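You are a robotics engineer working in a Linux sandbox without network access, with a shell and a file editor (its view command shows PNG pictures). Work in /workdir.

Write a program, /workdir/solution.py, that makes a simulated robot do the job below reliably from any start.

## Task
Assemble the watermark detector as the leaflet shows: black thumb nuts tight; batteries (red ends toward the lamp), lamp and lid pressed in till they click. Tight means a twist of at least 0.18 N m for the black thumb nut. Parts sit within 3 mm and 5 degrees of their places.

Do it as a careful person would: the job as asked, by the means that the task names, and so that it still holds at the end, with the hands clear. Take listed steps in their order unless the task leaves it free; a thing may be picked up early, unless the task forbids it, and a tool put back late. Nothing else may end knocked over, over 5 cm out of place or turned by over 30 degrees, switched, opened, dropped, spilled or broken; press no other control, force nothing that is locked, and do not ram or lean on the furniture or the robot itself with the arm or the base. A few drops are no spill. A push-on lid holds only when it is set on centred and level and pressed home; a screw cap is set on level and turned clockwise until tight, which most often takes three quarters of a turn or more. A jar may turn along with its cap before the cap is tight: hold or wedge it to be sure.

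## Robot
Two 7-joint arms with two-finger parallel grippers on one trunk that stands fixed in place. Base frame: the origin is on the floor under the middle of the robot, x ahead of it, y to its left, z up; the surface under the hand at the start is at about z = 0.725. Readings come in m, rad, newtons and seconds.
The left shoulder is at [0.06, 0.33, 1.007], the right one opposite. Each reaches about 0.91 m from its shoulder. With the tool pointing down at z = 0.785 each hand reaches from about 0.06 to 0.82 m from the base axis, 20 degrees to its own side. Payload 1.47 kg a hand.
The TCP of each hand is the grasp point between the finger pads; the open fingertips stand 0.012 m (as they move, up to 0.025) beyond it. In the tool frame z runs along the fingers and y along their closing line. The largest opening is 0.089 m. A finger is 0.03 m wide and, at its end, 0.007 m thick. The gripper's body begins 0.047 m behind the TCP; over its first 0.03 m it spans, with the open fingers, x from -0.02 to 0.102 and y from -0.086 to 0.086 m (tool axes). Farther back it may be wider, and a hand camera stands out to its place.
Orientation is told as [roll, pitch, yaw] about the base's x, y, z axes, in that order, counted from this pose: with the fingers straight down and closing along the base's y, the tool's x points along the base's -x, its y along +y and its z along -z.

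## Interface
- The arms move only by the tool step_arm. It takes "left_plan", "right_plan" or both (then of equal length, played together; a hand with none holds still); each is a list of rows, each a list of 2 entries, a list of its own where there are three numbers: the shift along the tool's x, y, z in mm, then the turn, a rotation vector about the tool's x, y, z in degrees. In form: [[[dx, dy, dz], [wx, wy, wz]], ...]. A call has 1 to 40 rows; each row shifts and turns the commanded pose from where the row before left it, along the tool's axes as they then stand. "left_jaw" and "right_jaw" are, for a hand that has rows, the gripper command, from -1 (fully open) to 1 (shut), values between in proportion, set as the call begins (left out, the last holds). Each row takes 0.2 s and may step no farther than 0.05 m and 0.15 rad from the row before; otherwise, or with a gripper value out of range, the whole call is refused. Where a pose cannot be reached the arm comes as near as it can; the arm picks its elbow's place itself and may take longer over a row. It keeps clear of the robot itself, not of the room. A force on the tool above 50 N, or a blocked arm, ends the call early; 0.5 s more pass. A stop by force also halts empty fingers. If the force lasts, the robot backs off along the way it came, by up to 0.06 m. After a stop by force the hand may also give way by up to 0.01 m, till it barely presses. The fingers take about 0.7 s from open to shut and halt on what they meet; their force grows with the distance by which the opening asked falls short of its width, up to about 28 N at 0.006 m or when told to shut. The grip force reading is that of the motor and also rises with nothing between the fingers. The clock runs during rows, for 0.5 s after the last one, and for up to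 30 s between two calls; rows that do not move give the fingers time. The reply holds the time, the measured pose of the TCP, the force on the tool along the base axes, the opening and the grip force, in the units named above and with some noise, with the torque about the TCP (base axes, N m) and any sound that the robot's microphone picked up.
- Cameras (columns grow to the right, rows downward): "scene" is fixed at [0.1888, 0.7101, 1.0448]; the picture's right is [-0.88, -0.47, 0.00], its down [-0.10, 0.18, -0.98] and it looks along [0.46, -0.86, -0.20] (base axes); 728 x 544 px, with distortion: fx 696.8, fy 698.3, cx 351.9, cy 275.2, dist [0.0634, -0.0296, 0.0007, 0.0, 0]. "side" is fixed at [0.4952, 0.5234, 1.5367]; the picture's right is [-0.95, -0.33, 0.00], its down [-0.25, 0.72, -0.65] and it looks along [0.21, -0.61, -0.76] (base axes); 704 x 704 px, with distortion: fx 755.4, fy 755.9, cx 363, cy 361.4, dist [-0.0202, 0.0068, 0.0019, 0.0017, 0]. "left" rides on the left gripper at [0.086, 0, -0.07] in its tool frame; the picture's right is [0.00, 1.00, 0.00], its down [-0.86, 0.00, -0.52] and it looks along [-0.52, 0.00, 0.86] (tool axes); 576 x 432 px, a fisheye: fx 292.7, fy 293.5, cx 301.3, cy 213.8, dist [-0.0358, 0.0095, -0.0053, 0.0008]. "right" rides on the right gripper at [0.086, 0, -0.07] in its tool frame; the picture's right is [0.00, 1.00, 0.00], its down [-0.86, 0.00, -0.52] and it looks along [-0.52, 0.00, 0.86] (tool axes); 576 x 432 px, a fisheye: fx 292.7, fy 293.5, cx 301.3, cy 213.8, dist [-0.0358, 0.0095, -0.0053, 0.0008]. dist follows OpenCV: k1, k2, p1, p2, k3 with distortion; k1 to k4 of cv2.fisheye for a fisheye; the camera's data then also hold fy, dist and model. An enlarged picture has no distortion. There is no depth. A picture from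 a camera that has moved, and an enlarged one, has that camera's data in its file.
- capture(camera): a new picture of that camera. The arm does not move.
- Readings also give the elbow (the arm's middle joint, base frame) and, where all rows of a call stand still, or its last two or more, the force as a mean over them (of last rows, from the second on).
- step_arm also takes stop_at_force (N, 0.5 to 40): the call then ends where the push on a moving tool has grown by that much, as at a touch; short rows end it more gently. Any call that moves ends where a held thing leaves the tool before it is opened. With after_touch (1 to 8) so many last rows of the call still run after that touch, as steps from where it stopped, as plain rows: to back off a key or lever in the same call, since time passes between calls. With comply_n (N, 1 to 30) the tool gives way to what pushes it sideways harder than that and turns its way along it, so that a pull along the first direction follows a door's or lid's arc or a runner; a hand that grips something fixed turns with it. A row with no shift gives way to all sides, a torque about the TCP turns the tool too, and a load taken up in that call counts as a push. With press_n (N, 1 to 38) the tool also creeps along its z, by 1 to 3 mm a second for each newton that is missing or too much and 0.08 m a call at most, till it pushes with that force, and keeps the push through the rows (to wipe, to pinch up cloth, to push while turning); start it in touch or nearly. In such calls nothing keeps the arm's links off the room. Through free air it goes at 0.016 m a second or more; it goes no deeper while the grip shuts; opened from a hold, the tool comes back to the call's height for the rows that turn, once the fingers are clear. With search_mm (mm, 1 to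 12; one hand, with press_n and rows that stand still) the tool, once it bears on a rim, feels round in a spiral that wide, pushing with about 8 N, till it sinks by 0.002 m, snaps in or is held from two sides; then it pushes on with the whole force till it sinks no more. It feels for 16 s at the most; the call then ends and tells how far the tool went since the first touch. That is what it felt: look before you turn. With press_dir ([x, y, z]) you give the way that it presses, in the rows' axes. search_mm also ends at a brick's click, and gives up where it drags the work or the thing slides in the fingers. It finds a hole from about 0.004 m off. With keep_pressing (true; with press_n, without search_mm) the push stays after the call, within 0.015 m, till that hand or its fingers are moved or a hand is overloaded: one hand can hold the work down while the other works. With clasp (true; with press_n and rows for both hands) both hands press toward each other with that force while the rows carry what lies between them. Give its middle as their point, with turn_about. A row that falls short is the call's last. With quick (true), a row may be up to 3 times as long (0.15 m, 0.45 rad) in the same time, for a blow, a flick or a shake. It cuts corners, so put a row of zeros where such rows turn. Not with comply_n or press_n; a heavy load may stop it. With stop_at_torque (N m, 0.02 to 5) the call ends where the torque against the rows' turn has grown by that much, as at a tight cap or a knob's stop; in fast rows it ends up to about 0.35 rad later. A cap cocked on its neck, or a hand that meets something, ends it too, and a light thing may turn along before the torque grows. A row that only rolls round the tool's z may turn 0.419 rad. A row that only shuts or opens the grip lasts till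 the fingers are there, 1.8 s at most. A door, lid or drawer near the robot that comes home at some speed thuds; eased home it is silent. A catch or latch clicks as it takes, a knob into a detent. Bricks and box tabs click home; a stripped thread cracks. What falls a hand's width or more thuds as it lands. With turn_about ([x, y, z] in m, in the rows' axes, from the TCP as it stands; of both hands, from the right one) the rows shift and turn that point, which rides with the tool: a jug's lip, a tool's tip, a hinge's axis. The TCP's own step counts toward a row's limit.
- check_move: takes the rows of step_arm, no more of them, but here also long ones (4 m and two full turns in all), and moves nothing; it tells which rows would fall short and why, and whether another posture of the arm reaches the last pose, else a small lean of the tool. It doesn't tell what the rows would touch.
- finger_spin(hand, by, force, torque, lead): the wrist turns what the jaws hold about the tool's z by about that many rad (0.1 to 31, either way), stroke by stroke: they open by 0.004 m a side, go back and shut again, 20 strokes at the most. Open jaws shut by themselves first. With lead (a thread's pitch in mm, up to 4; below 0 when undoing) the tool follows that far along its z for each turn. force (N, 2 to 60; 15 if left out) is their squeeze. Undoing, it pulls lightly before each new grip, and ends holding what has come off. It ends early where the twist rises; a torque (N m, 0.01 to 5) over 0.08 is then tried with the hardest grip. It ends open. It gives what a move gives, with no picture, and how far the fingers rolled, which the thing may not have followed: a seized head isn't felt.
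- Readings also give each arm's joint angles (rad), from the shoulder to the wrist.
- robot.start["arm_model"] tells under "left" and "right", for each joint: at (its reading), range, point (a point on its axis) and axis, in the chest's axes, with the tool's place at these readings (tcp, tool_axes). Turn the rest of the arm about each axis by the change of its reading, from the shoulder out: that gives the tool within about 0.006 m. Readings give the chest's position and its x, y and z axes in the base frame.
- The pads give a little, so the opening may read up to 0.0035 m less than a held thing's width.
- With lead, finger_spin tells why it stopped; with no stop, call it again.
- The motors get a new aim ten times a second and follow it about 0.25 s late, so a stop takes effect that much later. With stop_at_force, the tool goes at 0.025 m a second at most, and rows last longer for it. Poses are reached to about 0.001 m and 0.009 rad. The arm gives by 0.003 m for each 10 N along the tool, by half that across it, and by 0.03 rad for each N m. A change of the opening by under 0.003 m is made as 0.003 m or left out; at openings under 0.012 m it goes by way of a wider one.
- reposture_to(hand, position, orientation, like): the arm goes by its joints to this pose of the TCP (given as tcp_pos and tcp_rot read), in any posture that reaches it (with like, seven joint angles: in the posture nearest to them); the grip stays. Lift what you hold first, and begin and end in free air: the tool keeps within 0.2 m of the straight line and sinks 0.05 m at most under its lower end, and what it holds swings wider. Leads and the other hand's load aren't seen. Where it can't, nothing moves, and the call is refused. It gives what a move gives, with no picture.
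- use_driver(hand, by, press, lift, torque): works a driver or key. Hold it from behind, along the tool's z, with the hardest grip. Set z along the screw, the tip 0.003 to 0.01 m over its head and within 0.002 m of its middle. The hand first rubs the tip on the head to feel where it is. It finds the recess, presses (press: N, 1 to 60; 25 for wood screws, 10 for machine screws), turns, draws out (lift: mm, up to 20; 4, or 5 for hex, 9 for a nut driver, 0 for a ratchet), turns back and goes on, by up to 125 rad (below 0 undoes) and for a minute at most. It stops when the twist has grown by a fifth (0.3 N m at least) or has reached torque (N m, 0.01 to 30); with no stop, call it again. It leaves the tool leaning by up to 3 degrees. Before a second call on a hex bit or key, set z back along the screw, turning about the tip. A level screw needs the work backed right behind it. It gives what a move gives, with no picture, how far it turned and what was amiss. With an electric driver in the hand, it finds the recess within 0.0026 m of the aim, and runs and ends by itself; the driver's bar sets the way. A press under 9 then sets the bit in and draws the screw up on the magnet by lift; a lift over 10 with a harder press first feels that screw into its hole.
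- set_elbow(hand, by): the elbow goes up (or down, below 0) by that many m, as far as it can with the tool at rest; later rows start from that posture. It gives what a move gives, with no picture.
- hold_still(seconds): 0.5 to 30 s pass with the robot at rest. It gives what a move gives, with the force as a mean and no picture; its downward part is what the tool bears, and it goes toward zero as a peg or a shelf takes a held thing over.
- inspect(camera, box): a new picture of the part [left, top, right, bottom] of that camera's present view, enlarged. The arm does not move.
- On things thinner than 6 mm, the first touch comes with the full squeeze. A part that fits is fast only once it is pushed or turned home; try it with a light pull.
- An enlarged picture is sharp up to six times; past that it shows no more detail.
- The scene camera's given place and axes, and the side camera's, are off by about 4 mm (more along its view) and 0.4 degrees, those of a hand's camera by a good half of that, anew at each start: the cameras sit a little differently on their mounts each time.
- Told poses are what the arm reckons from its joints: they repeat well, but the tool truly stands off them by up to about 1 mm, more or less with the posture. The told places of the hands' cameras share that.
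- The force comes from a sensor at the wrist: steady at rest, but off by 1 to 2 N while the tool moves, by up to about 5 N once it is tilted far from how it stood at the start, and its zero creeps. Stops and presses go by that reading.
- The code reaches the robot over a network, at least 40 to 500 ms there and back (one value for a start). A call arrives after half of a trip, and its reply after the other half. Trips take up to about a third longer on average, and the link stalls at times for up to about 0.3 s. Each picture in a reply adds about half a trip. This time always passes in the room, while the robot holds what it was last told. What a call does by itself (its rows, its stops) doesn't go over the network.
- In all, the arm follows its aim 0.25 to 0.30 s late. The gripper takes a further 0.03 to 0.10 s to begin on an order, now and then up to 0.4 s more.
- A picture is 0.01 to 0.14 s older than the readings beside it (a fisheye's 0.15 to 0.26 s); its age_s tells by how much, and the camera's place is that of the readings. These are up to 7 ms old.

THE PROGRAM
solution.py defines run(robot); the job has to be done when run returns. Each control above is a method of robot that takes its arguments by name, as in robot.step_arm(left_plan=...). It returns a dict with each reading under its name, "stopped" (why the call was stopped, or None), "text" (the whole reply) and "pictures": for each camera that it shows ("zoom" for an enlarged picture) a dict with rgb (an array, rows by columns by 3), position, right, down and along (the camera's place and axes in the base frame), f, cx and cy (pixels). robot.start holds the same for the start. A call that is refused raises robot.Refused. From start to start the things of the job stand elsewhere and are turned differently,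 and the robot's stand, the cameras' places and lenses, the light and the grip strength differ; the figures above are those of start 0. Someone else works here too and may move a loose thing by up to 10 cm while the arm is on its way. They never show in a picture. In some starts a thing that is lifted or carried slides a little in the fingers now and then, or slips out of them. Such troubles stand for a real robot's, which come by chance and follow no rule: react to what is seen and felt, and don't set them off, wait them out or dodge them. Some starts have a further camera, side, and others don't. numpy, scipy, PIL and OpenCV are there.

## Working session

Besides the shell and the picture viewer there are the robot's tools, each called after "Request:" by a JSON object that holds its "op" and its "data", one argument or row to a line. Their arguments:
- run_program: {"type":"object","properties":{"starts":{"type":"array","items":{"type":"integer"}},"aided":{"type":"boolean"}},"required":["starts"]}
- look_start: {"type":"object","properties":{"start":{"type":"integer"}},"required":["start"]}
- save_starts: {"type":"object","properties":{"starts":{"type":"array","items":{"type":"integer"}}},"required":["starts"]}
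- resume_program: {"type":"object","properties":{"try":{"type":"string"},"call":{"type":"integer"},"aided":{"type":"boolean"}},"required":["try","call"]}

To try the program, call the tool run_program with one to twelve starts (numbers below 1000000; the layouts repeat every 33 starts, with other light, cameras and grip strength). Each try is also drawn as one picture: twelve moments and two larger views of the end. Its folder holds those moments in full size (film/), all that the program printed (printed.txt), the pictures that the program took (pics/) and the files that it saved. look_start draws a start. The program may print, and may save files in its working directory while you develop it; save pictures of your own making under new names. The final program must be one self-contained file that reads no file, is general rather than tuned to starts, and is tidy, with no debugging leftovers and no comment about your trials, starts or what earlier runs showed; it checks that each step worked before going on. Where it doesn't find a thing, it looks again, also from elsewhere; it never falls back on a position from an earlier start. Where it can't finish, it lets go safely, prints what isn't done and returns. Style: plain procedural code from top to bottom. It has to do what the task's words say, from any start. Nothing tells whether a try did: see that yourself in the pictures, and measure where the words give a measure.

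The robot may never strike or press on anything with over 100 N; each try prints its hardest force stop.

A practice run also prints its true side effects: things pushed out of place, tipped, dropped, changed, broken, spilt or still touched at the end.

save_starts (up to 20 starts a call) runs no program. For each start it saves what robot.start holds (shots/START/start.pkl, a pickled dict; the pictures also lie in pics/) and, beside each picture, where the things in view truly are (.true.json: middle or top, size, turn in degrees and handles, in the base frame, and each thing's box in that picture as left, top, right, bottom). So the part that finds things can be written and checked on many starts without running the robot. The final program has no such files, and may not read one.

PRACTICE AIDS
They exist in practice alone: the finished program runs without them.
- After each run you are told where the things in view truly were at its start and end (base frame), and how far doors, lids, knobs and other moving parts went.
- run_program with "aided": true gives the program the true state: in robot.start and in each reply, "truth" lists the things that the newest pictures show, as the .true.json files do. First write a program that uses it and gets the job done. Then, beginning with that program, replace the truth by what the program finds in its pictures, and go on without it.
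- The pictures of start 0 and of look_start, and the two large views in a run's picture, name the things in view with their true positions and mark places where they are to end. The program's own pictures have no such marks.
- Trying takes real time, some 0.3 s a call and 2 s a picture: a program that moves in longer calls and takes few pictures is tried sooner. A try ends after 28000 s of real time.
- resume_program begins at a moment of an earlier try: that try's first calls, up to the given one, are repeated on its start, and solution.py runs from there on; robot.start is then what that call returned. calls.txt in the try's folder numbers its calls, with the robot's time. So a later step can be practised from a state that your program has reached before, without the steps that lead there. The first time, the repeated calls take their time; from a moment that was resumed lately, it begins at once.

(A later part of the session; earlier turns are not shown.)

```bash
cd /workdir && ls && cat build.sh && wc -l src/*.py && diff -r src src_ctx12
```

```text
__pycache__
body.py
build.sh
chk.sh
dev.py
drop.py
drop2.py
dv.py
exp.py
exp2.py
exp3.py
exp4.py
expA.py
expB.py
final_candidate.py
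fitbase.py
fitparts.py
fitparts2.py
lg.sh
lib0.py
mont.py
off.py
ortho.py
pics
res.sh
runs
shots
solution.py
src
src_ctx10
src_ctx11
src_ctx12
src_ctx2
src_ctx5
src_ctx7
src_ctx8
src_ctx9
st1.py
st2.py
st3.py
start0
sub.py
t1.py
t10.py
t11.py
t12.py
t13.py
t14.py
t15.py
t16.py
t17.py
t18.py
t19.py
t2.py
t20.py
t21.py
t22.py
t23.py
t24.py
t25.py
t26.py
t27.py
t28.py
t29.py
t3.py
t30.py
t31.py
t32.py
t33.py
t34.py
t4.py
t5.py
t6.py
t7.py
t8.py
t9.py
tab.py
vis.py
#!/bin/bash
# ./build.sh final => clean file ; ./build.sh ['python line'] => debug build
cd /workdir
if [ "$1" = final ]; then cat src/[a-h]_*.py > solution.py; else cat src/[a-h]_*.py src/x_debug.py > solution.py; echo "$1" >> solution.py; fi
python3 -m py_compile solution.py
    86 src/a_head.py
   212 src/b_models.py
   299 src/c_vision.py
   248 src/d_motion.py
   428 src/e_plan.py
   264 src/f_find.py
   464 src/g_job.py
   222 src/x_debug.py
  2223 total
diff -r src/f_find.py src_ctx12/f_find.py
100,107d99
<     def free_fits(place, view, radius):
<         ups = sorted(product(range(-2, 3), repeat=3), key=lambda up: (abs(up[1]), -np.abs(up).max() / (norm(up) + 0.1)))
<         attitudes = [twist(np.r_[0, 0, place[2], Rotation.align_vectors([UP], [up])[0].as_rotvec()])
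<                      for up in ups if np.abs(up).max() == 2]
<         guesses = [guess for T in distinct(thing, attitudes) for guess in scan(thing, T, place[:2], view, radius)]
<         return [free_fit(fit(thing, guess, views, [], (8, 8, 8, 15, 15, 15), (6, 4, 3))[0])
<                 for guess, _ in sorted(guesses, key=lambda guess: -guess[1])[:20]]
< 
118,121c110,116
<     fits += free_fits(middle, views[0], 12 * MM) + ([free_fit(seat)] if norm(seat[:2, 3] - xy) < 30 * MM else [])
<     for height, view in zip((20, 20, 8, 34), 2 * views):
<         if over_base(middle) and best_of(fits)[1] < SURE + 0.2:
<             fits += free_fits(np.r_[xy, TABLE + (PLATE + height) * MM], view, 25 * MM)
---
>     ups = sorted(product(range(-2, 3), repeat=3), key=lambda up: (abs(up[1]), -np.abs(up).max() / (norm(up) + 0.1)))
>     attitudes = [twist(np.r_[0, 0, middle[2], Rotation.align_vectors([UP], [up])[0].as_rotvec()])
>                  for up in ups if np.abs(up).max() == 2]
>     guesses = [guess for T in distinct(thing, attitudes) for guess in scan(thing, T, middle[:2], views[0], 12 * MM)]
>     fits += [free_fit(fit(thing, guess, views, [], (8, 8, 8, 15, 15, 15), (6, 4, 3))[0])
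>              for guess, _ in sorted(guesses, key=lambda guess: -guess[1])[:20]]
>     fits += [free_fit(seat)] if norm(seat[:2, 3] - xy) < 30 * MM else []
diff -r src/g_job.py src_ctx12/g_job.py
3,5c3
< # Where a part is tried, in millimetres beside its seat; the hand strays outward a little as it comes down.
< NUDGES = np.array([(0, 0)] * 2 + [(r * np.cos(k * 1.05), r * np.sin(k * 1.05))
<                                   for r in (0.7, 1.4) for k in (3, 4, 2, 0, 5, 1)]) - (0.2, 0)
---
> NUDGES = [(0, 0)] * 2 + [(r * np.cos(k * 1.05), r * np.sin(k * 1.05)) for r in (0.8, 1.6) for k in (0, 3, 1, 4, 2, 5)]
```

```bash
cd /workdir && cat src/a_head.py src/b_models.py
```

```text
"""Assembles the watermark detector in the order of its leaflet.

Everything is found with the two hand cameras, by fitting the outlines of simple solid models to the pictures.
Poses are 4 x 4 matrices in the robot's base frame, in metres; the models are written in millimetres.
"""
from collections import namedtuple
from itertools import product
from types import SimpleNamespace

import cv2
import numpy as np
from numpy.linalg import inv, norm
from scipy.ndimage import (binary_erosion, binary_opening, distance_transform_edt, gaussian_filter1d, grey_closing,
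                           label, maximum_filter, minimum_filter1d)
from scipy.optimize import least_squares
from scipy.spatial.transform import Rotation

MM = 1e-3
DEG = np.pi / 180
TABLE = 0.725
UP = np.array([0.0, 0.0, 1.0])
HANDS = ("left", "right")


class Trouble(Exception):
    """A step did not work out; the text says why."""


# ---------------------------------------------------------------- poses

def unit(v):
    return v / np.maximum(norm(v, axis=-1, keepdims=True), 1e-12)


def pose(position=(0, 0, 0), yaw=0.0, pitch=0.0, roll=0.0):
    T = np.eye(4)
    T[:3, :3] = Rotation.from_euler("xyz", [roll, pitch, yaw]).as_matrix()
    T[:3, 3] = position
    return T


def shifted(T, by):
    T = T.copy()
    T[:3, 3] += by
    return T


def twist(x):
    T = np.eye(4)
    T[:3, :3] = Rotation.from_rotvec(x[3:]).as_matrix()
    T[:3, 3] = x[:3]
    return T


def untwist(T):
    return np.r_[T[:3, 3], Rotation.from_matrix(T[:3, :3]).as_rotvec()]


def apply(T, points):
    return np.asarray(points) @ T[:3, :3].T + T[:3, 3]


def wrap(angle):
    return (angle + np.pi) % (2 * np.pi) - np.pi


def heading(T):
    return np.arctan2(T[1, 0], T[0, 0])


def at_height(T, z):
    return shifted(T, UP * (z - T[2, 3]))


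def levelled(T):
    """The pose turned the least way that sets one of its axes upright."""
    k = np.abs(T[2, :3]).argmax()
    level = T.copy()
    level[:3, :3] = Rotation.align_vectors([UP], [T[:3, k] * np.sign(T[2, k])])[0].as_matrix() @ T[:3, :3]
    return level


def dot(a, b):
    return (a * b).sum(-1, keepdims=True)


# ---------------------------------------------------------------- models

Solid = namedtuple("Solid", "centre half colour bevel axis")

# Colours as offsets from the table's green: log red/green, log blue/green, log brightness, and their leeway.
COLOURS = {
    "table": (0.0, 0.0, -0.1, 0.06, 0.6), "white": (0.21, 0.03, 0.45, 0.07, 0.4),
    "black": (0.15, 0.15, -0.9, 0.12, 0.45), "red": (1.0, 0.1, -0.7, 0.4, 0.6),
    "steel": (0.14, 0.13, 0.0, 0.15, 1.0), "grey": (0.14, 0.12, 0.2, 0.06, 0.45),
    "teal": (-0.2, 0.17, 0.15, 0.3, 0.5), "paper": (0.14, 0.1, 0.55, 0.15, 0.4),
    "clear": (0.025, 0.09, 0.12, 0.04, 0.3), "blue": (0.0, 0.43, -0.35, 0.12, 0.45),
    "navy": (-0.05, 0.5, -0.6, 0.16, 0.5), "nut": (0.15, 0.13, -0.6, 0.07, 0.4),
    "green": (-0.3, -0.3, -0.15, 0.17, 0.5), "orange": (0.72, -0.5, -0.1, 0.2, 0.5),
    "slate": (0.08, 0.19, -0.1, 0.06, 0.45), "wood": (0.5, -0.23, -0.25, 0.15, 0.5),
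    "shadow": (0.15, 0.15, -1.5, 0.3, 0.9), "open": (0.0, 0.0, 0.0, 9.0, 9.0),
    "finger": (0.15, 0.15, -1.3, 0.15, 0.6), "amber": (0.76, -0.6, -0.2, 0.36, 0.7),
    "lens": (0.2, 0.0, 0.2, 0.12, 0.9), "ink": (0.15, 0.14, -0.5, 0.12, 0.7), "knurl": (0.12, 0.1, -0.9, 0.11, 0.7),
    "emerald": (-0.4, -0.3, -0.05, 0.2, 0.5),
}
COLOUR_INDEX = {name: i for i, name in enumerate(COLOURS)}
COLOUR_TABLE = np.array(list(COLOURS.values()), np.float32)
SHADE = np.array([-0.15, -0.08, -0.85])  # what an upright face, lit by the table alone, loses


def box(u, v, w, colour, bevel=0.5):
    span = np.array([sorted(u), sorted(v), sorted(w)], float) * MM
    return Solid(span.mean(1), (span[:, 1] - span[:, 0]) / 2, COLOUR_INDEX[colour], bevel * MM, None)


def rod(centre, axis, radius, length, colour, bevel=0.5):
    half = np.full(3, radius * MM)
    half[axis] = length * MM / 2
    return Solid(np.array(centre, float) * MM, half, COLOUR_INDEX[colour], bevel * MM, axis)


def skeleton(solids, spacing=2.0 * MM):
    """Points along the solids' edges: place, direction, the two faces' normals, rounding, side, owner."""
    rows, E = [], np.eye(3)
    for i, s in enumerate(solids):
        inner = s.half - s.bevel
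        for a in range(3) if s.axis is None else [s.axis]:
            b, c = (a + 1) % 3, (a + 2) % 3
            n = int(max(2 * inner[a] / spacing, min(2.2 * inner[a] / MM, 3)))
            along = ((np.arange(n) + 0.5) / max(n, 1) * 2 - 1) * inner[a]
            if s.axis is None:
                for sb, sc, t in product((-1, 1), (-1, 1), along):
                    place = s.centre + E[a] * t + E[b] * sb * inner[b] + E[c] * sc * inner[c]
                    rows.append(np.r_[place, E[a], E[b] * sb, E[c] * sc, s.bevel, 0, i])
                continue
            for side, t in product((-1, 1), along):
                rows.append(np.r_[s.centre + E[a] * t, E[a], E[b], E[c], s.half[b], side, i])
            count = max(14, int(2 * np.pi * inner[b] / spacing))
            for side, t in product((-1, 1), np.arange(count) * 2 * np.pi / count):
                out = E[b] * np.cos(t) + E[c] * np.sin(t)
                place = s.centre + E[a] * side * inner[a] + out * inner[b]
                rows.append(np.r_[place, np.cross(E[a], out), out, E[a] * side, s.bevel, 0, i])
    return np.array(rows)


def model(name, size, cues, solids, creases=False, period=180, marks=()):
    """cues: the colours that give it away from afar; period: the turn about z, in degrees, that leaves it the same;
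    marks: printed patches, of which only the colour counts."""
    return SimpleNamespace(name=name, half=np.array(size) * MM / 2, cues=cues, solids=[*solids, *marks],
                           edges=skeleton(solids), creases=creases, period=period * DEG)


PLATE = 22.0
TRAY, SOCKET, SLOT, POCKET = -61.5, -1.5, 23.5, 62.5
POST, POST_TOP = 37.0, 66.0


def base_solids():
    """The base in its own frame: x runs from the battery tray to the posts, z starts at its foot."""
    def wall(middle, u, v, height):
        return box((middle + u[0], middle + u[1]), v, (PLATE, PLATE + height), "black")

    solids = [box((-102.5, 102.5), (-52, 52), (2.7, PLATE), "white", 2.2), wall(TRAY, (-26, 26), (-2, 2), 7),
              box((-47.5, -31.5), (-45, -35), (PLATE, PLATE + 3), "red", 0.7)]
    for s in (-1, 1):
        solids += [wall(TRAY, (25.5 * s, 28.5 * s), (-20, 20), 9), wall(TRAY, (-26, 26), (17 * s, 20 * s), 7),
                   wall(SOCKET, (11.4 * s, 14.4 * s), (-18.4, 18.4), 6),
                   wall(SOCKET, (-12, 12), (15.4 * s, 18.4 * s), 6),
                   wall(SLOT, (-5.4, 5.4), (24.4 * s, 27.4 * s), 16),
                   wall(POCKET, (-23.4, 23.4), (24.4 * s, 27.4 * s), 16),
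                   rod((POCKET, POST * s, (PLATE + POST_TOP) / 2), 2, 3, POST_TOP - PLATE, "steel", 1)]
        for t in (-1, 1):
            solids += [wall(SLOT, (2.4 * t, 5.4 * t), (20 * s, 25 * s), 16),
                       wall(POCKET, (20.4 * t, 23.4 * t), (18 * s, 25 * s), 16)]
    return solids


BASE = model("detector base", (205, 104, 44), ["white"], base_solids(), period=360)
STAMP = model("stamp plate", (40, 48, 8), ["grey", "paper"], [
    box((-20, 20), (-24, 24), (-4, 4), "grey"), box((-13, 13), (-15.5, 15.5), (4, 4.05), "paper", 0),
    box((-11.2, 11.2), (-13.4, 13.4), (4.05, 4.1), "teal", 0)], creases=True)
BLOCK = model("clear acrylic block", (40, 48, 20), ["clear"], [
    box((-20, 20), (-24, 24), (-10, 10), "clear", 0.4)], creases=True)
FRAME = model("blue clamp frame", (48, 94, 6), ["blue"], [
    box((-24, 24), (-47, 47), (-3, 3), "blue", 0.3), rod((0, 0, 3), 2, 18, 0.05, "open", 0),
    rod((0, -POST, 3), 2, 3.75, 0.05, "open", 0), rod((0, POST, 3), 2, 3.75, 0.05, "open", 0)])
NUT = model("black thumb nut", (26, 26, 13), ["nut"], [
    rod((0, 0, 2), 2, 13.3, 9, "knurl", 0.3), rod((0, 0, 6.5), 2, 3.3, 0.05, "shadow", 0),
    rod((0, 0, -4.5), 2, 7.5, 4, "knurl", 0.3), rod((0, 0, -6.5), 2, 3.3, 0.05, "shadow", 0)], period=0)
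FILTER = model("green filter slide", (4, 48, 42), ["green", "wood"], [
    box((-2, 2), (-24, 24), (7.1, 21), "emerald"), box((-2, 2), (-24, 24), (-21, -14.8), "emerald"),
    box((-2, 2), (-24, -18), (-16, 8), "emerald"), box((-2, 2), (18, 24), (-16, 8), "emerald"),
    box((-0.3, 0.3), (-19, 19), (-16, 8), "open", 0)], creases=True)
LAMP = model("orange lamp plug", (22, 30, 32), ["orange"], [
    box((-11, 11), (-15, 15), (-16, 16), "amber", 1.5), rod((12.6, 0, 3.3), 0, 7.7, 3.3, "lens", 1.5)], period=360,
    marks=[box((x, x + 3), (x / 2 - 2.3, 2.3 - x / 2), (16, 16.05), "ink", 0) for x in (-6.5, -3.5, -0.5)])
BATTERY = model("battery", (50, 14, 14), ["navy", "red"], [
    rod((-7, 0, 0), 0, 7, 36, "navy"), rod((17.4, 0, 0), 0, 7, 12.8, "red"),
    rod((24.4, 0, 0), 0, 2.5, 1.2, "steel", 0.3)], period=360)
LID = model("grey battery lid", (64, 47, 19), ["slate"], [
    box((-32, 32), (-23.5, 23.5), (-9, 9.6), "slate", 0.4),
    box((-29.4, 29.4), (-20.9, 20.9), (-9.05, -9), "open", 0)], creases=True)
STANDS = {
    FRAME.name: [box((-34, 34), (23 * s, 31 * s), (-15, -3), "wood") for s in (-1, 1)] + [
        box((-5, 5), (-23, 23), (-15, -3), "wood")],
    FILTER.name: [box((2.5 * s, 20 * s), (-30, 30), (-31, -11), "wood") for s in (-1, 1)],
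    BATTERY.name: [box((-18, 18), (-26, 26), (-11, -4), "wood")],
}


def lying(height, pitch=0, roll=0):
    return pose((0, 0, TABLE + height * MM), 0, pitch * DEG, roll * DEG)


# The ways in which each thing may lie, the usual one first.
RESTINGS = {
    BASE.name: [lying(0)], STAMP.name: [lying(4)], BLOCK.name: [lying(10)], FRAME.name: [lying(15), lying(3)],
    NUT.name: [lying(6.5)], FILTER.name: [lying(31), lying(21)], LAMP.name: [lying(16)],
    BATTERY.name: [lying(11), lying(7)], LID.name: [lying(9.5)],
}


def half_height(thing, T):
    return np.abs(T[2, :3]) @ thing.half


def on_table(thing, T):
    return at_height(T, TABLE + half_height(thing, T))


def flattened(thing, T):
    """The thing at T let down flat, to the height of its lowest point."""
    flat = levelled(T)
    return at_height(flat, max(T[2, 3] - half_height(thing, T), TABLE) + half_height(thing, flat))


def sides(thing):
    """The thing on the table with each of its sides up, but for the lamp standing on its lens."""
    turns = [pose(roll=k * np.pi / 2) for k in range(4)] + [pose(pitch=-np.pi / 2), pose(pitch=np.pi / 2)]
    return [on_table(thing, turn) for turn in turns[:5 if thing is LAMP else 6]]


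def symmetries(thing):
    """The turns that leave the thing as it was."""
    if thing is NUT:
        return [pose(yaw=a) for a in np.arange(0, 360, 30) * DEG]
    if thing is BATTERY:
        return [pose(roll=a) for a in np.arange(0, 360, 15) * DEG]
    return [pose(yaw=yaw, roll=roll) for yaw in ([0] if thing is LAMP else [0, np.pi])
            for roll in ([0, np.pi] if thing in (BLOCK, FRAME) else [0])]


def look_alikes(thing):
    """No turn at all, then the turns that leave the thing's outline much as it was, though not the thing."""
    kept = [np.eye(4)]
    for turn in (twist(np.r_[0, 0, 0, by]) for by in Rotation.create_group("O").as_rotvec()):
        alike = np.abs(np.log(np.abs(turn[:3, :3]) @ thing.half / thing.half)).max() < 0.2
        if alike and not any(np.allclose(turn @ same, other) for same in symmetries(thing) for other in kept):
            kept.append(turn)
    return kept


def distinct(thing, poses):
    """Those of the poses that have, as far as can be told, a different side of the thing up."""
    turns, kept = np.array(symmetries(thing))[:, :3, :3], []
    for T in poses:
        if all((turns @ T[2, :3] @ other[2, :3]).max() < np.cos(16 * DEG) for other in kept):
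            kept.append(T)
    return kept


def buried(points, bodies, depth=1.2 * MM):
    """Which of the points lie so deep inside the bodies."""
    inside = np.zeros(points.shape[:-1], bool)
    for solids, T in bodies:
        local = apply(inv(T), points)
        for s in solids:
            inside |= (np.abs(local - s.centre) < s.half - depth).all(-1)
    return inside


def reach_of_tips(gap):
    """How far the fingertips stand beyond the TCP at this opening."""
    return np.sqrt(0.055 ** 2 - (gap / 2 - 0.009) ** 2) - 0.030


def gripper(gap):
    """The hand's solids in the tool frame."""
    tip, pad = reach_of_tips(gap) / MM, gap / 2 / MM
    solids = [box((-27, 27), (-52, 52), (-150, -47), "finger"), box((-56, -27), (-20, 20), (-120, -80), "finger")]
    for s in (-1, 1):
        solids += [box((-15.5, 15.5), (pad * s, (pad + 7) * s), (tip - 38, tip), "finger"),
                   box((-9, 9), ((pad + 7) * s, (pad + 13.5) * s), (tip - 38, tip - 7), "finger"),
                   box((-15, 15), ((pad + 3) * s, (pad + 19) * s), (tip - 68, tip - 38), "finger"),
                   box((-7, 7), ((pad + 19) * s, (pad + 48) * s), (tip - 90, tip - 52), "finger")]
    return solids
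```

```bash
cd /workdir && cat src/f_find.py
```

```text
# ---------------------------------------------------------------- finding

OVERVIEW = [("left", 0.46, 0.2), ("left", 0.66, 0.16), ("right", 0.66, -0.22), ("right", 0.46, -0.26)]
CLOSER_LOOKS = [("right", 0.45, -0.42), ("right", 0.7, -0.42), ("right", 0.7, -0.18), ("right", 0.45, -0.12),
                ("left", 0.45, 0.08), ("left", 0.7, 0.06), ("left", 0.72, 0.3), ("left", 0.45, 0.3)]
SURE, FAINT = 0.45, 0.3


def begin(robot):
    world.robot, world.reading, world.heard = robot, robot.start, []
    world.aim = {hand: tool(hand) for hand in HANDS}
    world.lens = {hand: robot.start["pictures"][hand] for hand in HANDS}
    world.camera_in_tool = {hand: inv(tool(hand)) @ camera_of(world.lens[hand]) for hand in HANDS}
    world.mount = {hand: np.eye(4) for hand in HANDS}
    world.base, world.held, world.active, world.placed, world.calibrated = None, None, HANDS[0], 0, []
    world.seatings, world.stands, world.loose, world.tint, world.last_seen = {}, [], [], {}, None
    world.fastened, world.handled, world.dismissed, world.tries, world.failed = set(), set(), [], [], []
    world.bare, world.paper, world.covered = np.zeros((3, *np.round((MAP_HIGH - MAP_LOW) / MAP_STEP).astype(int)), bool)
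    for hand in HANDS:
        view = make_view(world.lens[hand], tool(hand), opening(hand), np.eye(4))
        world.tint[hand] = view.table
        note_table(view)


def note_table(view):
    """Adds the view to the map of the bare table; the leaflets stand where that ends at white paper."""
    tint, shown = top_view(view, plane(TABLE, MAP_LOW, MAP_HIGH - MAP_STEP / 2, MAP_STEP))
    world.bare |= binary_opening(shown & (likeness(tint, COLOUR_INDEX["table"]) > 0.3))
    world.paper |= shown & (likeness(tint, COLOUR_INDEX["white"]) > 0.3)
    patches = label(binary_opening(world.bare | binary_erosion(world.covered, iterations=2), iterations=2))[0]
    table = patches == np.bincount(patches.ravel(), patches.ravel() > 0).argmax()
    ends = grey_closing(np.where(table.any(0), len(table) - table[::-1].argmax(0), 0), 7)
    papery = np.array([world.paper[end:end + 14, j].sum() > 2 and end > 0 for j, end in enumerate(ends)])
    papery = binary_opening(grey_closing(papery, 15), np.ones(15))
    world.leaflets = minimum_filter1d(np.where(papery, MAP_LOW[0] + (ends - 1) * MAP_STEP, 9.0), 7)


def missing():
    """The things still needed whose place is not known."""
    things = [BASE] * (world.base is None) + [step.thing for step in STEPS[world.placed:]]
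    for part in world.loose:
        things.pop(next(k for k, thing in enumerate(things) if thing is part.thing))
    return things


def is_among(thing, things):
    return any(thing is other for other in things)


def companions(thing, T):
    """What goes with the thing at T and hides some of it."""
    if thing is BASE:
        return [(solids, T @ seat) for solids, seat in built(world.placed)[1:]]
    return [(STANDS[thing.name], T)] if thing is FILTER and T[2, 2] > 0.99 and T[2, 3] < TABLE + 36 * MM else []


def laid(T, resting):
    """The resting pose at the place and heading of T."""
    return pose((T[0, 3], T[1, 3], 0), heading(T @ inv(resting))) @ resting


def on_stand(thing, T, view):
    """Whether the thing's wooden rest shows under it."""
    T, stand = laid(T, RESTINGS[thing.name][0]), SimpleNamespace(solids=STANDS[thing.name], half=1.3 * thing.half)
    return colour_match(stand, T, view, [(thing.solids, T)]) > 0.15


def recognise(thing, xy, view, restings):
    """The best fit of the thing, resting in one of these ways, near xy: its pose and score."""
    leeway, best, found = (10, 10, 1.5, 0.3, 0.3, 10), -np.inf, (None, 0.0)
    for resting in restings:
        for guess, _ in scan(thing, resting, xy, view, 12 * MM + 0.3 * thing.half.max()):
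            others = companions(thing, guess)
            T, score = judge(thing, guess, [view], leeway, others)
            if 0.2 < score < 0.6:
                nearby = [shifted(guess, np.array([x, y, 0]) * MM) for x, y in product((-2, 2), repeat=2)]
                T, score = best_of([(T, score)] + [judge(thing, other, [view], leeway, others) for other in nearby])
            merit = score - 0.35 * (len(restings) > 1 and on_stand(thing, T, view) != (resting is restings[0]))
            if merit > best:
                best, found = merit, (laid(T, resting), score)
    return found


def fathom(thing, views, xy, known, seat):
    """The best fit of a thing near xy that may lie any way up: on the table, on something else or in its seat."""
    def resting_fit(guess, resting):
        T, score = judge(thing, guess, views, (10, 10, 0.5, 0.3, 0.3, 10), known)
        return laid(T, resting), score, 1.15

    def free_fit(guess):
        T, score = judge(thing, guess, views, (5, 5, 5, 10, 10, 10), known)
        level = on_table(thing, levelled(T))
        lies_flat = norm(T[2, :3] - level[2, :3]) < 4 * DEG and abs(T[2, 3] - level[2, 3]) < 2 * MM
        if lies_flat:
            return resting_fit(level, shifted(level, level[:3, 3] * [-1, -1, 0]))
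        points = apply(T, thing.edges[:, :3])
        propped_up, grounded = buried(points, known, -4 * MM).any(), points[:, 2].min() < TABLE + 2 * MM
        return T, score * (1 if propped_up else 0.7 if grounded else 0.5), 1

    def free_fits(place, view, radius):
        ups = sorted(product(range(-2, 3), repeat=3), key=lambda up: (abs(up[1]), -np.abs(up).max() / (norm(up) + 0.1)))
        attitudes = [twist(np.r_[0, 0, place[2], Rotation.align_vectors([UP], [up])[0].as_rotvec()])
                     for up in ups if np.abs(up).max() == 2]
        guesses = [guess for T in distinct(thing, attitudes) for guess in scan(thing, T, place[:2], view, radius)]
        return [free_fit(fit(thing, guess, views, [], (8, 8, 8, 15, 15, 15), (6, 4, 3))[0])
                for guess, _ in sorted(guesses, key=lambda guess: -guess[1])[:20]]

    def merit(found):
        T, score, bonus = found
        shown = sum(outline(thing, T, view, known).count for view in views)
        points = apply(T, thing.edges[:, :3])
        sunk = buried(points, known) | (points[:, 2] < TABLE - 1.2 * MM)
        return score * bonus * shown ** 0.3 * np.exp(-5 * sunk.mean())

    middle = meeting_point(thing, views, xy, known)
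    fits = [resting_fit(guess, resting) for resting in RESTINGS[thing.name] + distinct(thing, sides(thing))[1:]
            for guess, _ in scan(thing, resting, (xy + middle[:2]) / 2, views[0], 20 * MM)]
    fits += free_fits(middle, views[0], 12 * MM) + ([free_fit(seat)] if norm(seat[:2, 3] - xy) < 30 * MM else [])
    for height, view in zip((20, 20, 8, 34), 2 * views):
        if over_base(middle) and best_of(fits)[1] < SURE + 0.2:
            fits += free_fits(np.r_[xy, TABLE + (PLATE + height) * MM], view, 25 * MM)
    fits += [free_fit(T @ turn) for T, _, _ in sorted(fits, key=merit)[-2:] for turn in look_alikes(thing)]
    return max(fits, key=merit, default=(None, 0.0))[:2]


def credible(thing, T, score):
    """The base shows through the clear block, and its edges partly bear out a block that is not there."""
    return score - 0.3 * (thing is BLOCK and over_base(T[:3, 3]))


def next_seat(thing, count):
    return next(world.base @ seat_of(step) for step in STEPS[count:] if step.thing is thing)


def examine(hand, thing, xy, count):
    """Looks from two sides at a thing that has been out of control, with so many parts in the base; gives its pose and
    score."""
    point = np.r_[xy, TABLE + 25 * MM]
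    targets, views = viewpoints(hand, point, 0.21), []
    if not len(targets):
        return None, 0.0
    calibrate(hand)
    rolls = roll_of(hand, targets)
    first = np.abs(rolls - last_joint(hand)).argmin()
    for target in targets[[first, np.abs(np.abs(rolls - rolls[first]) - 2).argmin()]]:
        travel(hand, target, WIDE_OPEN)
        views.append(look(hand, point, norm(thing.half) + 35 * MM))
    T, score = fathom(thing, views, xy, surroundings() + assembly(count), next_seat(thing, count))
    return T, score and credible(thing, T, score)


def note_stand(thing, T):
    """A thing that lies as it does on its rest tells where that is."""
    if thing.name in STANDS and np.allclose(T[2], RESTINGS[thing.name][0][2], atol=[0.03, 0.03, 0.03, MM]):
        world.stands = [stand for stand in world.stands if norm(stand[1][:2, 3] - T[:2, 3]) > 12 * MM]
        world.stands.append((STANDS[thing.name], T))
        world.covered |= maximum_filter(footprint(world.stands[-1:]), 7)


def remember(thing, T):
    if thing is BASE:
        world.base = T
    else:
        world.loose.append(SimpleNamespace(thing=thing, pose=T))
    world.covered |= maximum_filter(footprint([(thing.solids, T)]), 11 if thing is BASE else 7)
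    note_stand(thing, T)


def occupied(xy, within, kind=None):
    """Whether a known part, of this kind or of any, is so near."""
    parts = [(part.thing, part.pose) for part in world.loose]
    parts += [(step.thing, world.base @ seat_of(step)) for step in STEPS[:world.placed] if world.base is not None]
    return any(norm(xy - T[:2, 3]) < within for thing, T in parts if kind is None or thing is kind)


def look_for(hand, x, y, height, tilt=31 * DEG):
    """Looks down on this part of the table for whatever is missing; each likely patch gets a closer look."""
    use(hand)
    target = viewpoint(hand, np.array([x, y, TABLE]), height, 0.0, tilt)
    while (strain(hand, target) > 1 or leaflet_room(target) < 0.02) and target[0, 3] > 0.35:
        target = shifted(target, (-0.02, 0, 0))
    travel(hand, target, None if world.held and world.held.hand == hand else WIDE_OPEN)
    view = look(hand)
    low, high = np.maximum(np.array([x, y]) - height, MAP_LOW), np.minimum(np.array([x, y]) + height, MAP_HIGH)
    things = {thing.name: thing for thing in missing()}
    for thing in [things[name] for name in things if name not in world.handled]:
        for xy in blobs(thing, view, low, high, [])[:4]:
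            if is_among(thing, missing()) and not occupied(xy, 15 * MM):
                close = look(hand, np.r_[xy, TABLE + 15 * MM], norm(thing.half) + 25 * MM)
                T, score = recognise(thing, xy, close, RESTINGS[thing.name])
                if score > SURE and not occupied(T[:2, 3], 13 * MM):
                    remember(thing, T)
    note_table(view)
    for thing in [things[name] for name in things if name in world.handled and world.base is not None]:
        spots = blobs(thing, view, low, high, surroundings() + assembly(world.placed))[:2]
        for xy in [*spots, next_seat(thing, world.placed)[:2, 3]]:
            if is_among(thing, missing()) and sum(norm(xy - other) < 30 * MM for other in world.dismissed) < 2:
                T, score = examine(hand, thing, xy, world.placed)
                if score > SURE and not occupied(T[:2, 3], 10 * MM, thing):
                    remember(thing, T)
                world.dismissed.append(xy)


def find(things):
    """Looks where something was last seen, then all over the table, until these things are found."""
    places = [place + (0.38,) for place in OVERVIEW] + [place + (0.28, 10 * DEG) for place in CLOSER_LOOKS]
    if world.last_seen is not None:
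        x, y = world.last_seen[:2]
        places.sort(key=lambda place: (place[3] < 0.3, np.hypot(place[1] - x, place[2] - y)))
        hand = "left" if y > 0 else "right"
        places = [(hand, x + 0.02, y, 0.28), (hand, x, y, 0.28, 0.0)] + places
    world.dismissed = []
    for place in places:
        if any(is_among(thing, missing()) for thing in things):
            look_for(*place)
    lacking = [thing.name for thing in things if is_among(thing, missing())]
    if lacking:
        world.handled |= set(lacking) - {BASE.name}
        raise Trouble("found no " + " and no ".join(lacking))


def fit_base(view, others):
    """Brings the base's pose up to date from a view of it."""
    guess = pose((world.base[0, 3], world.base[1, 3], TABLE), heading(world.base))
    T, share = fit(BASE, guess, [view], others, (3, 3, 0.4, 0.03, 0.03, 2))
    if share < 0.6:
        wider = fit(BASE, guess, [view], others, (10, 10, 0.4, 0.03, 0.03, 6), (9, 6, 3, 1.6, 0.9, 0.6))
        T, share = best_of([(T, share), wider])
    if share < 0.35:
        world.last_seen, world.base = world.base[:3, 3], None
        raise Trouble("the base is not where it was")
    world.base = T


def calibrate(hand):
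    """Finds how the camera truly sits on the hand, from views of the base from several sides."""
    middle = apply(world.base, UP * PLATE * MM)
    targets = viewpoints(hand, middle, 0.24)
    if len(targets) < 8 or hand in world.calibrated:
        return
    use(hand)
    sights = []
    for target in targets[np.linspace(0, len(targets) - 1, 4).astype(int)][::1 if last_joint(hand) < 0 else -1]:
        travel(hand, target, WIDE_OPEN)
        view = look(hand, middle, 0.11)
        guesses = [world.base] + [T for T, _ in scan(BASE, RESTINGS[BASE.name][0], middle[:2], view, 25 * MM)]
        T, share = best_of(fit(BASE, guess, [view], companions(BASE, guess), (10, 10, 10, 3, 3, 3),
                               (6, 3, 1.6, 0.9, 0.6, 0.6)) for guess in guesses)
        if share > 0.5:
            sights.append((view.told, inv(view.camera) @ T))
    if len(sights) < 4:
        world.last_seen, world.base = middle, None
        raise Trouble("the base is not where it was")

    def errors(x):
        base, scale = pose((x[6], x[7], TABLE), x[8]), np.repeat([0.4 * MM, 0.003], 3)
        rows = [untwist(inv(base) @ told @ twist(x[:6]) @ seen) / scale for told, seen in sights]
        return np.concatenate(rows + [x[:6] / np.repeat([4 * MM, 0.005], 3)])

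    x = least_squares(errors, np.r_[np.zeros(6), world.base[:2, 3], heading(world.base)], loss="soft_l1", x_scale=MM).x
    world.mount[hand], world.base = twist(x[:6]), pose((x[6], x[7], TABLE), x[8])
    world.calibrated.append(hand)
```

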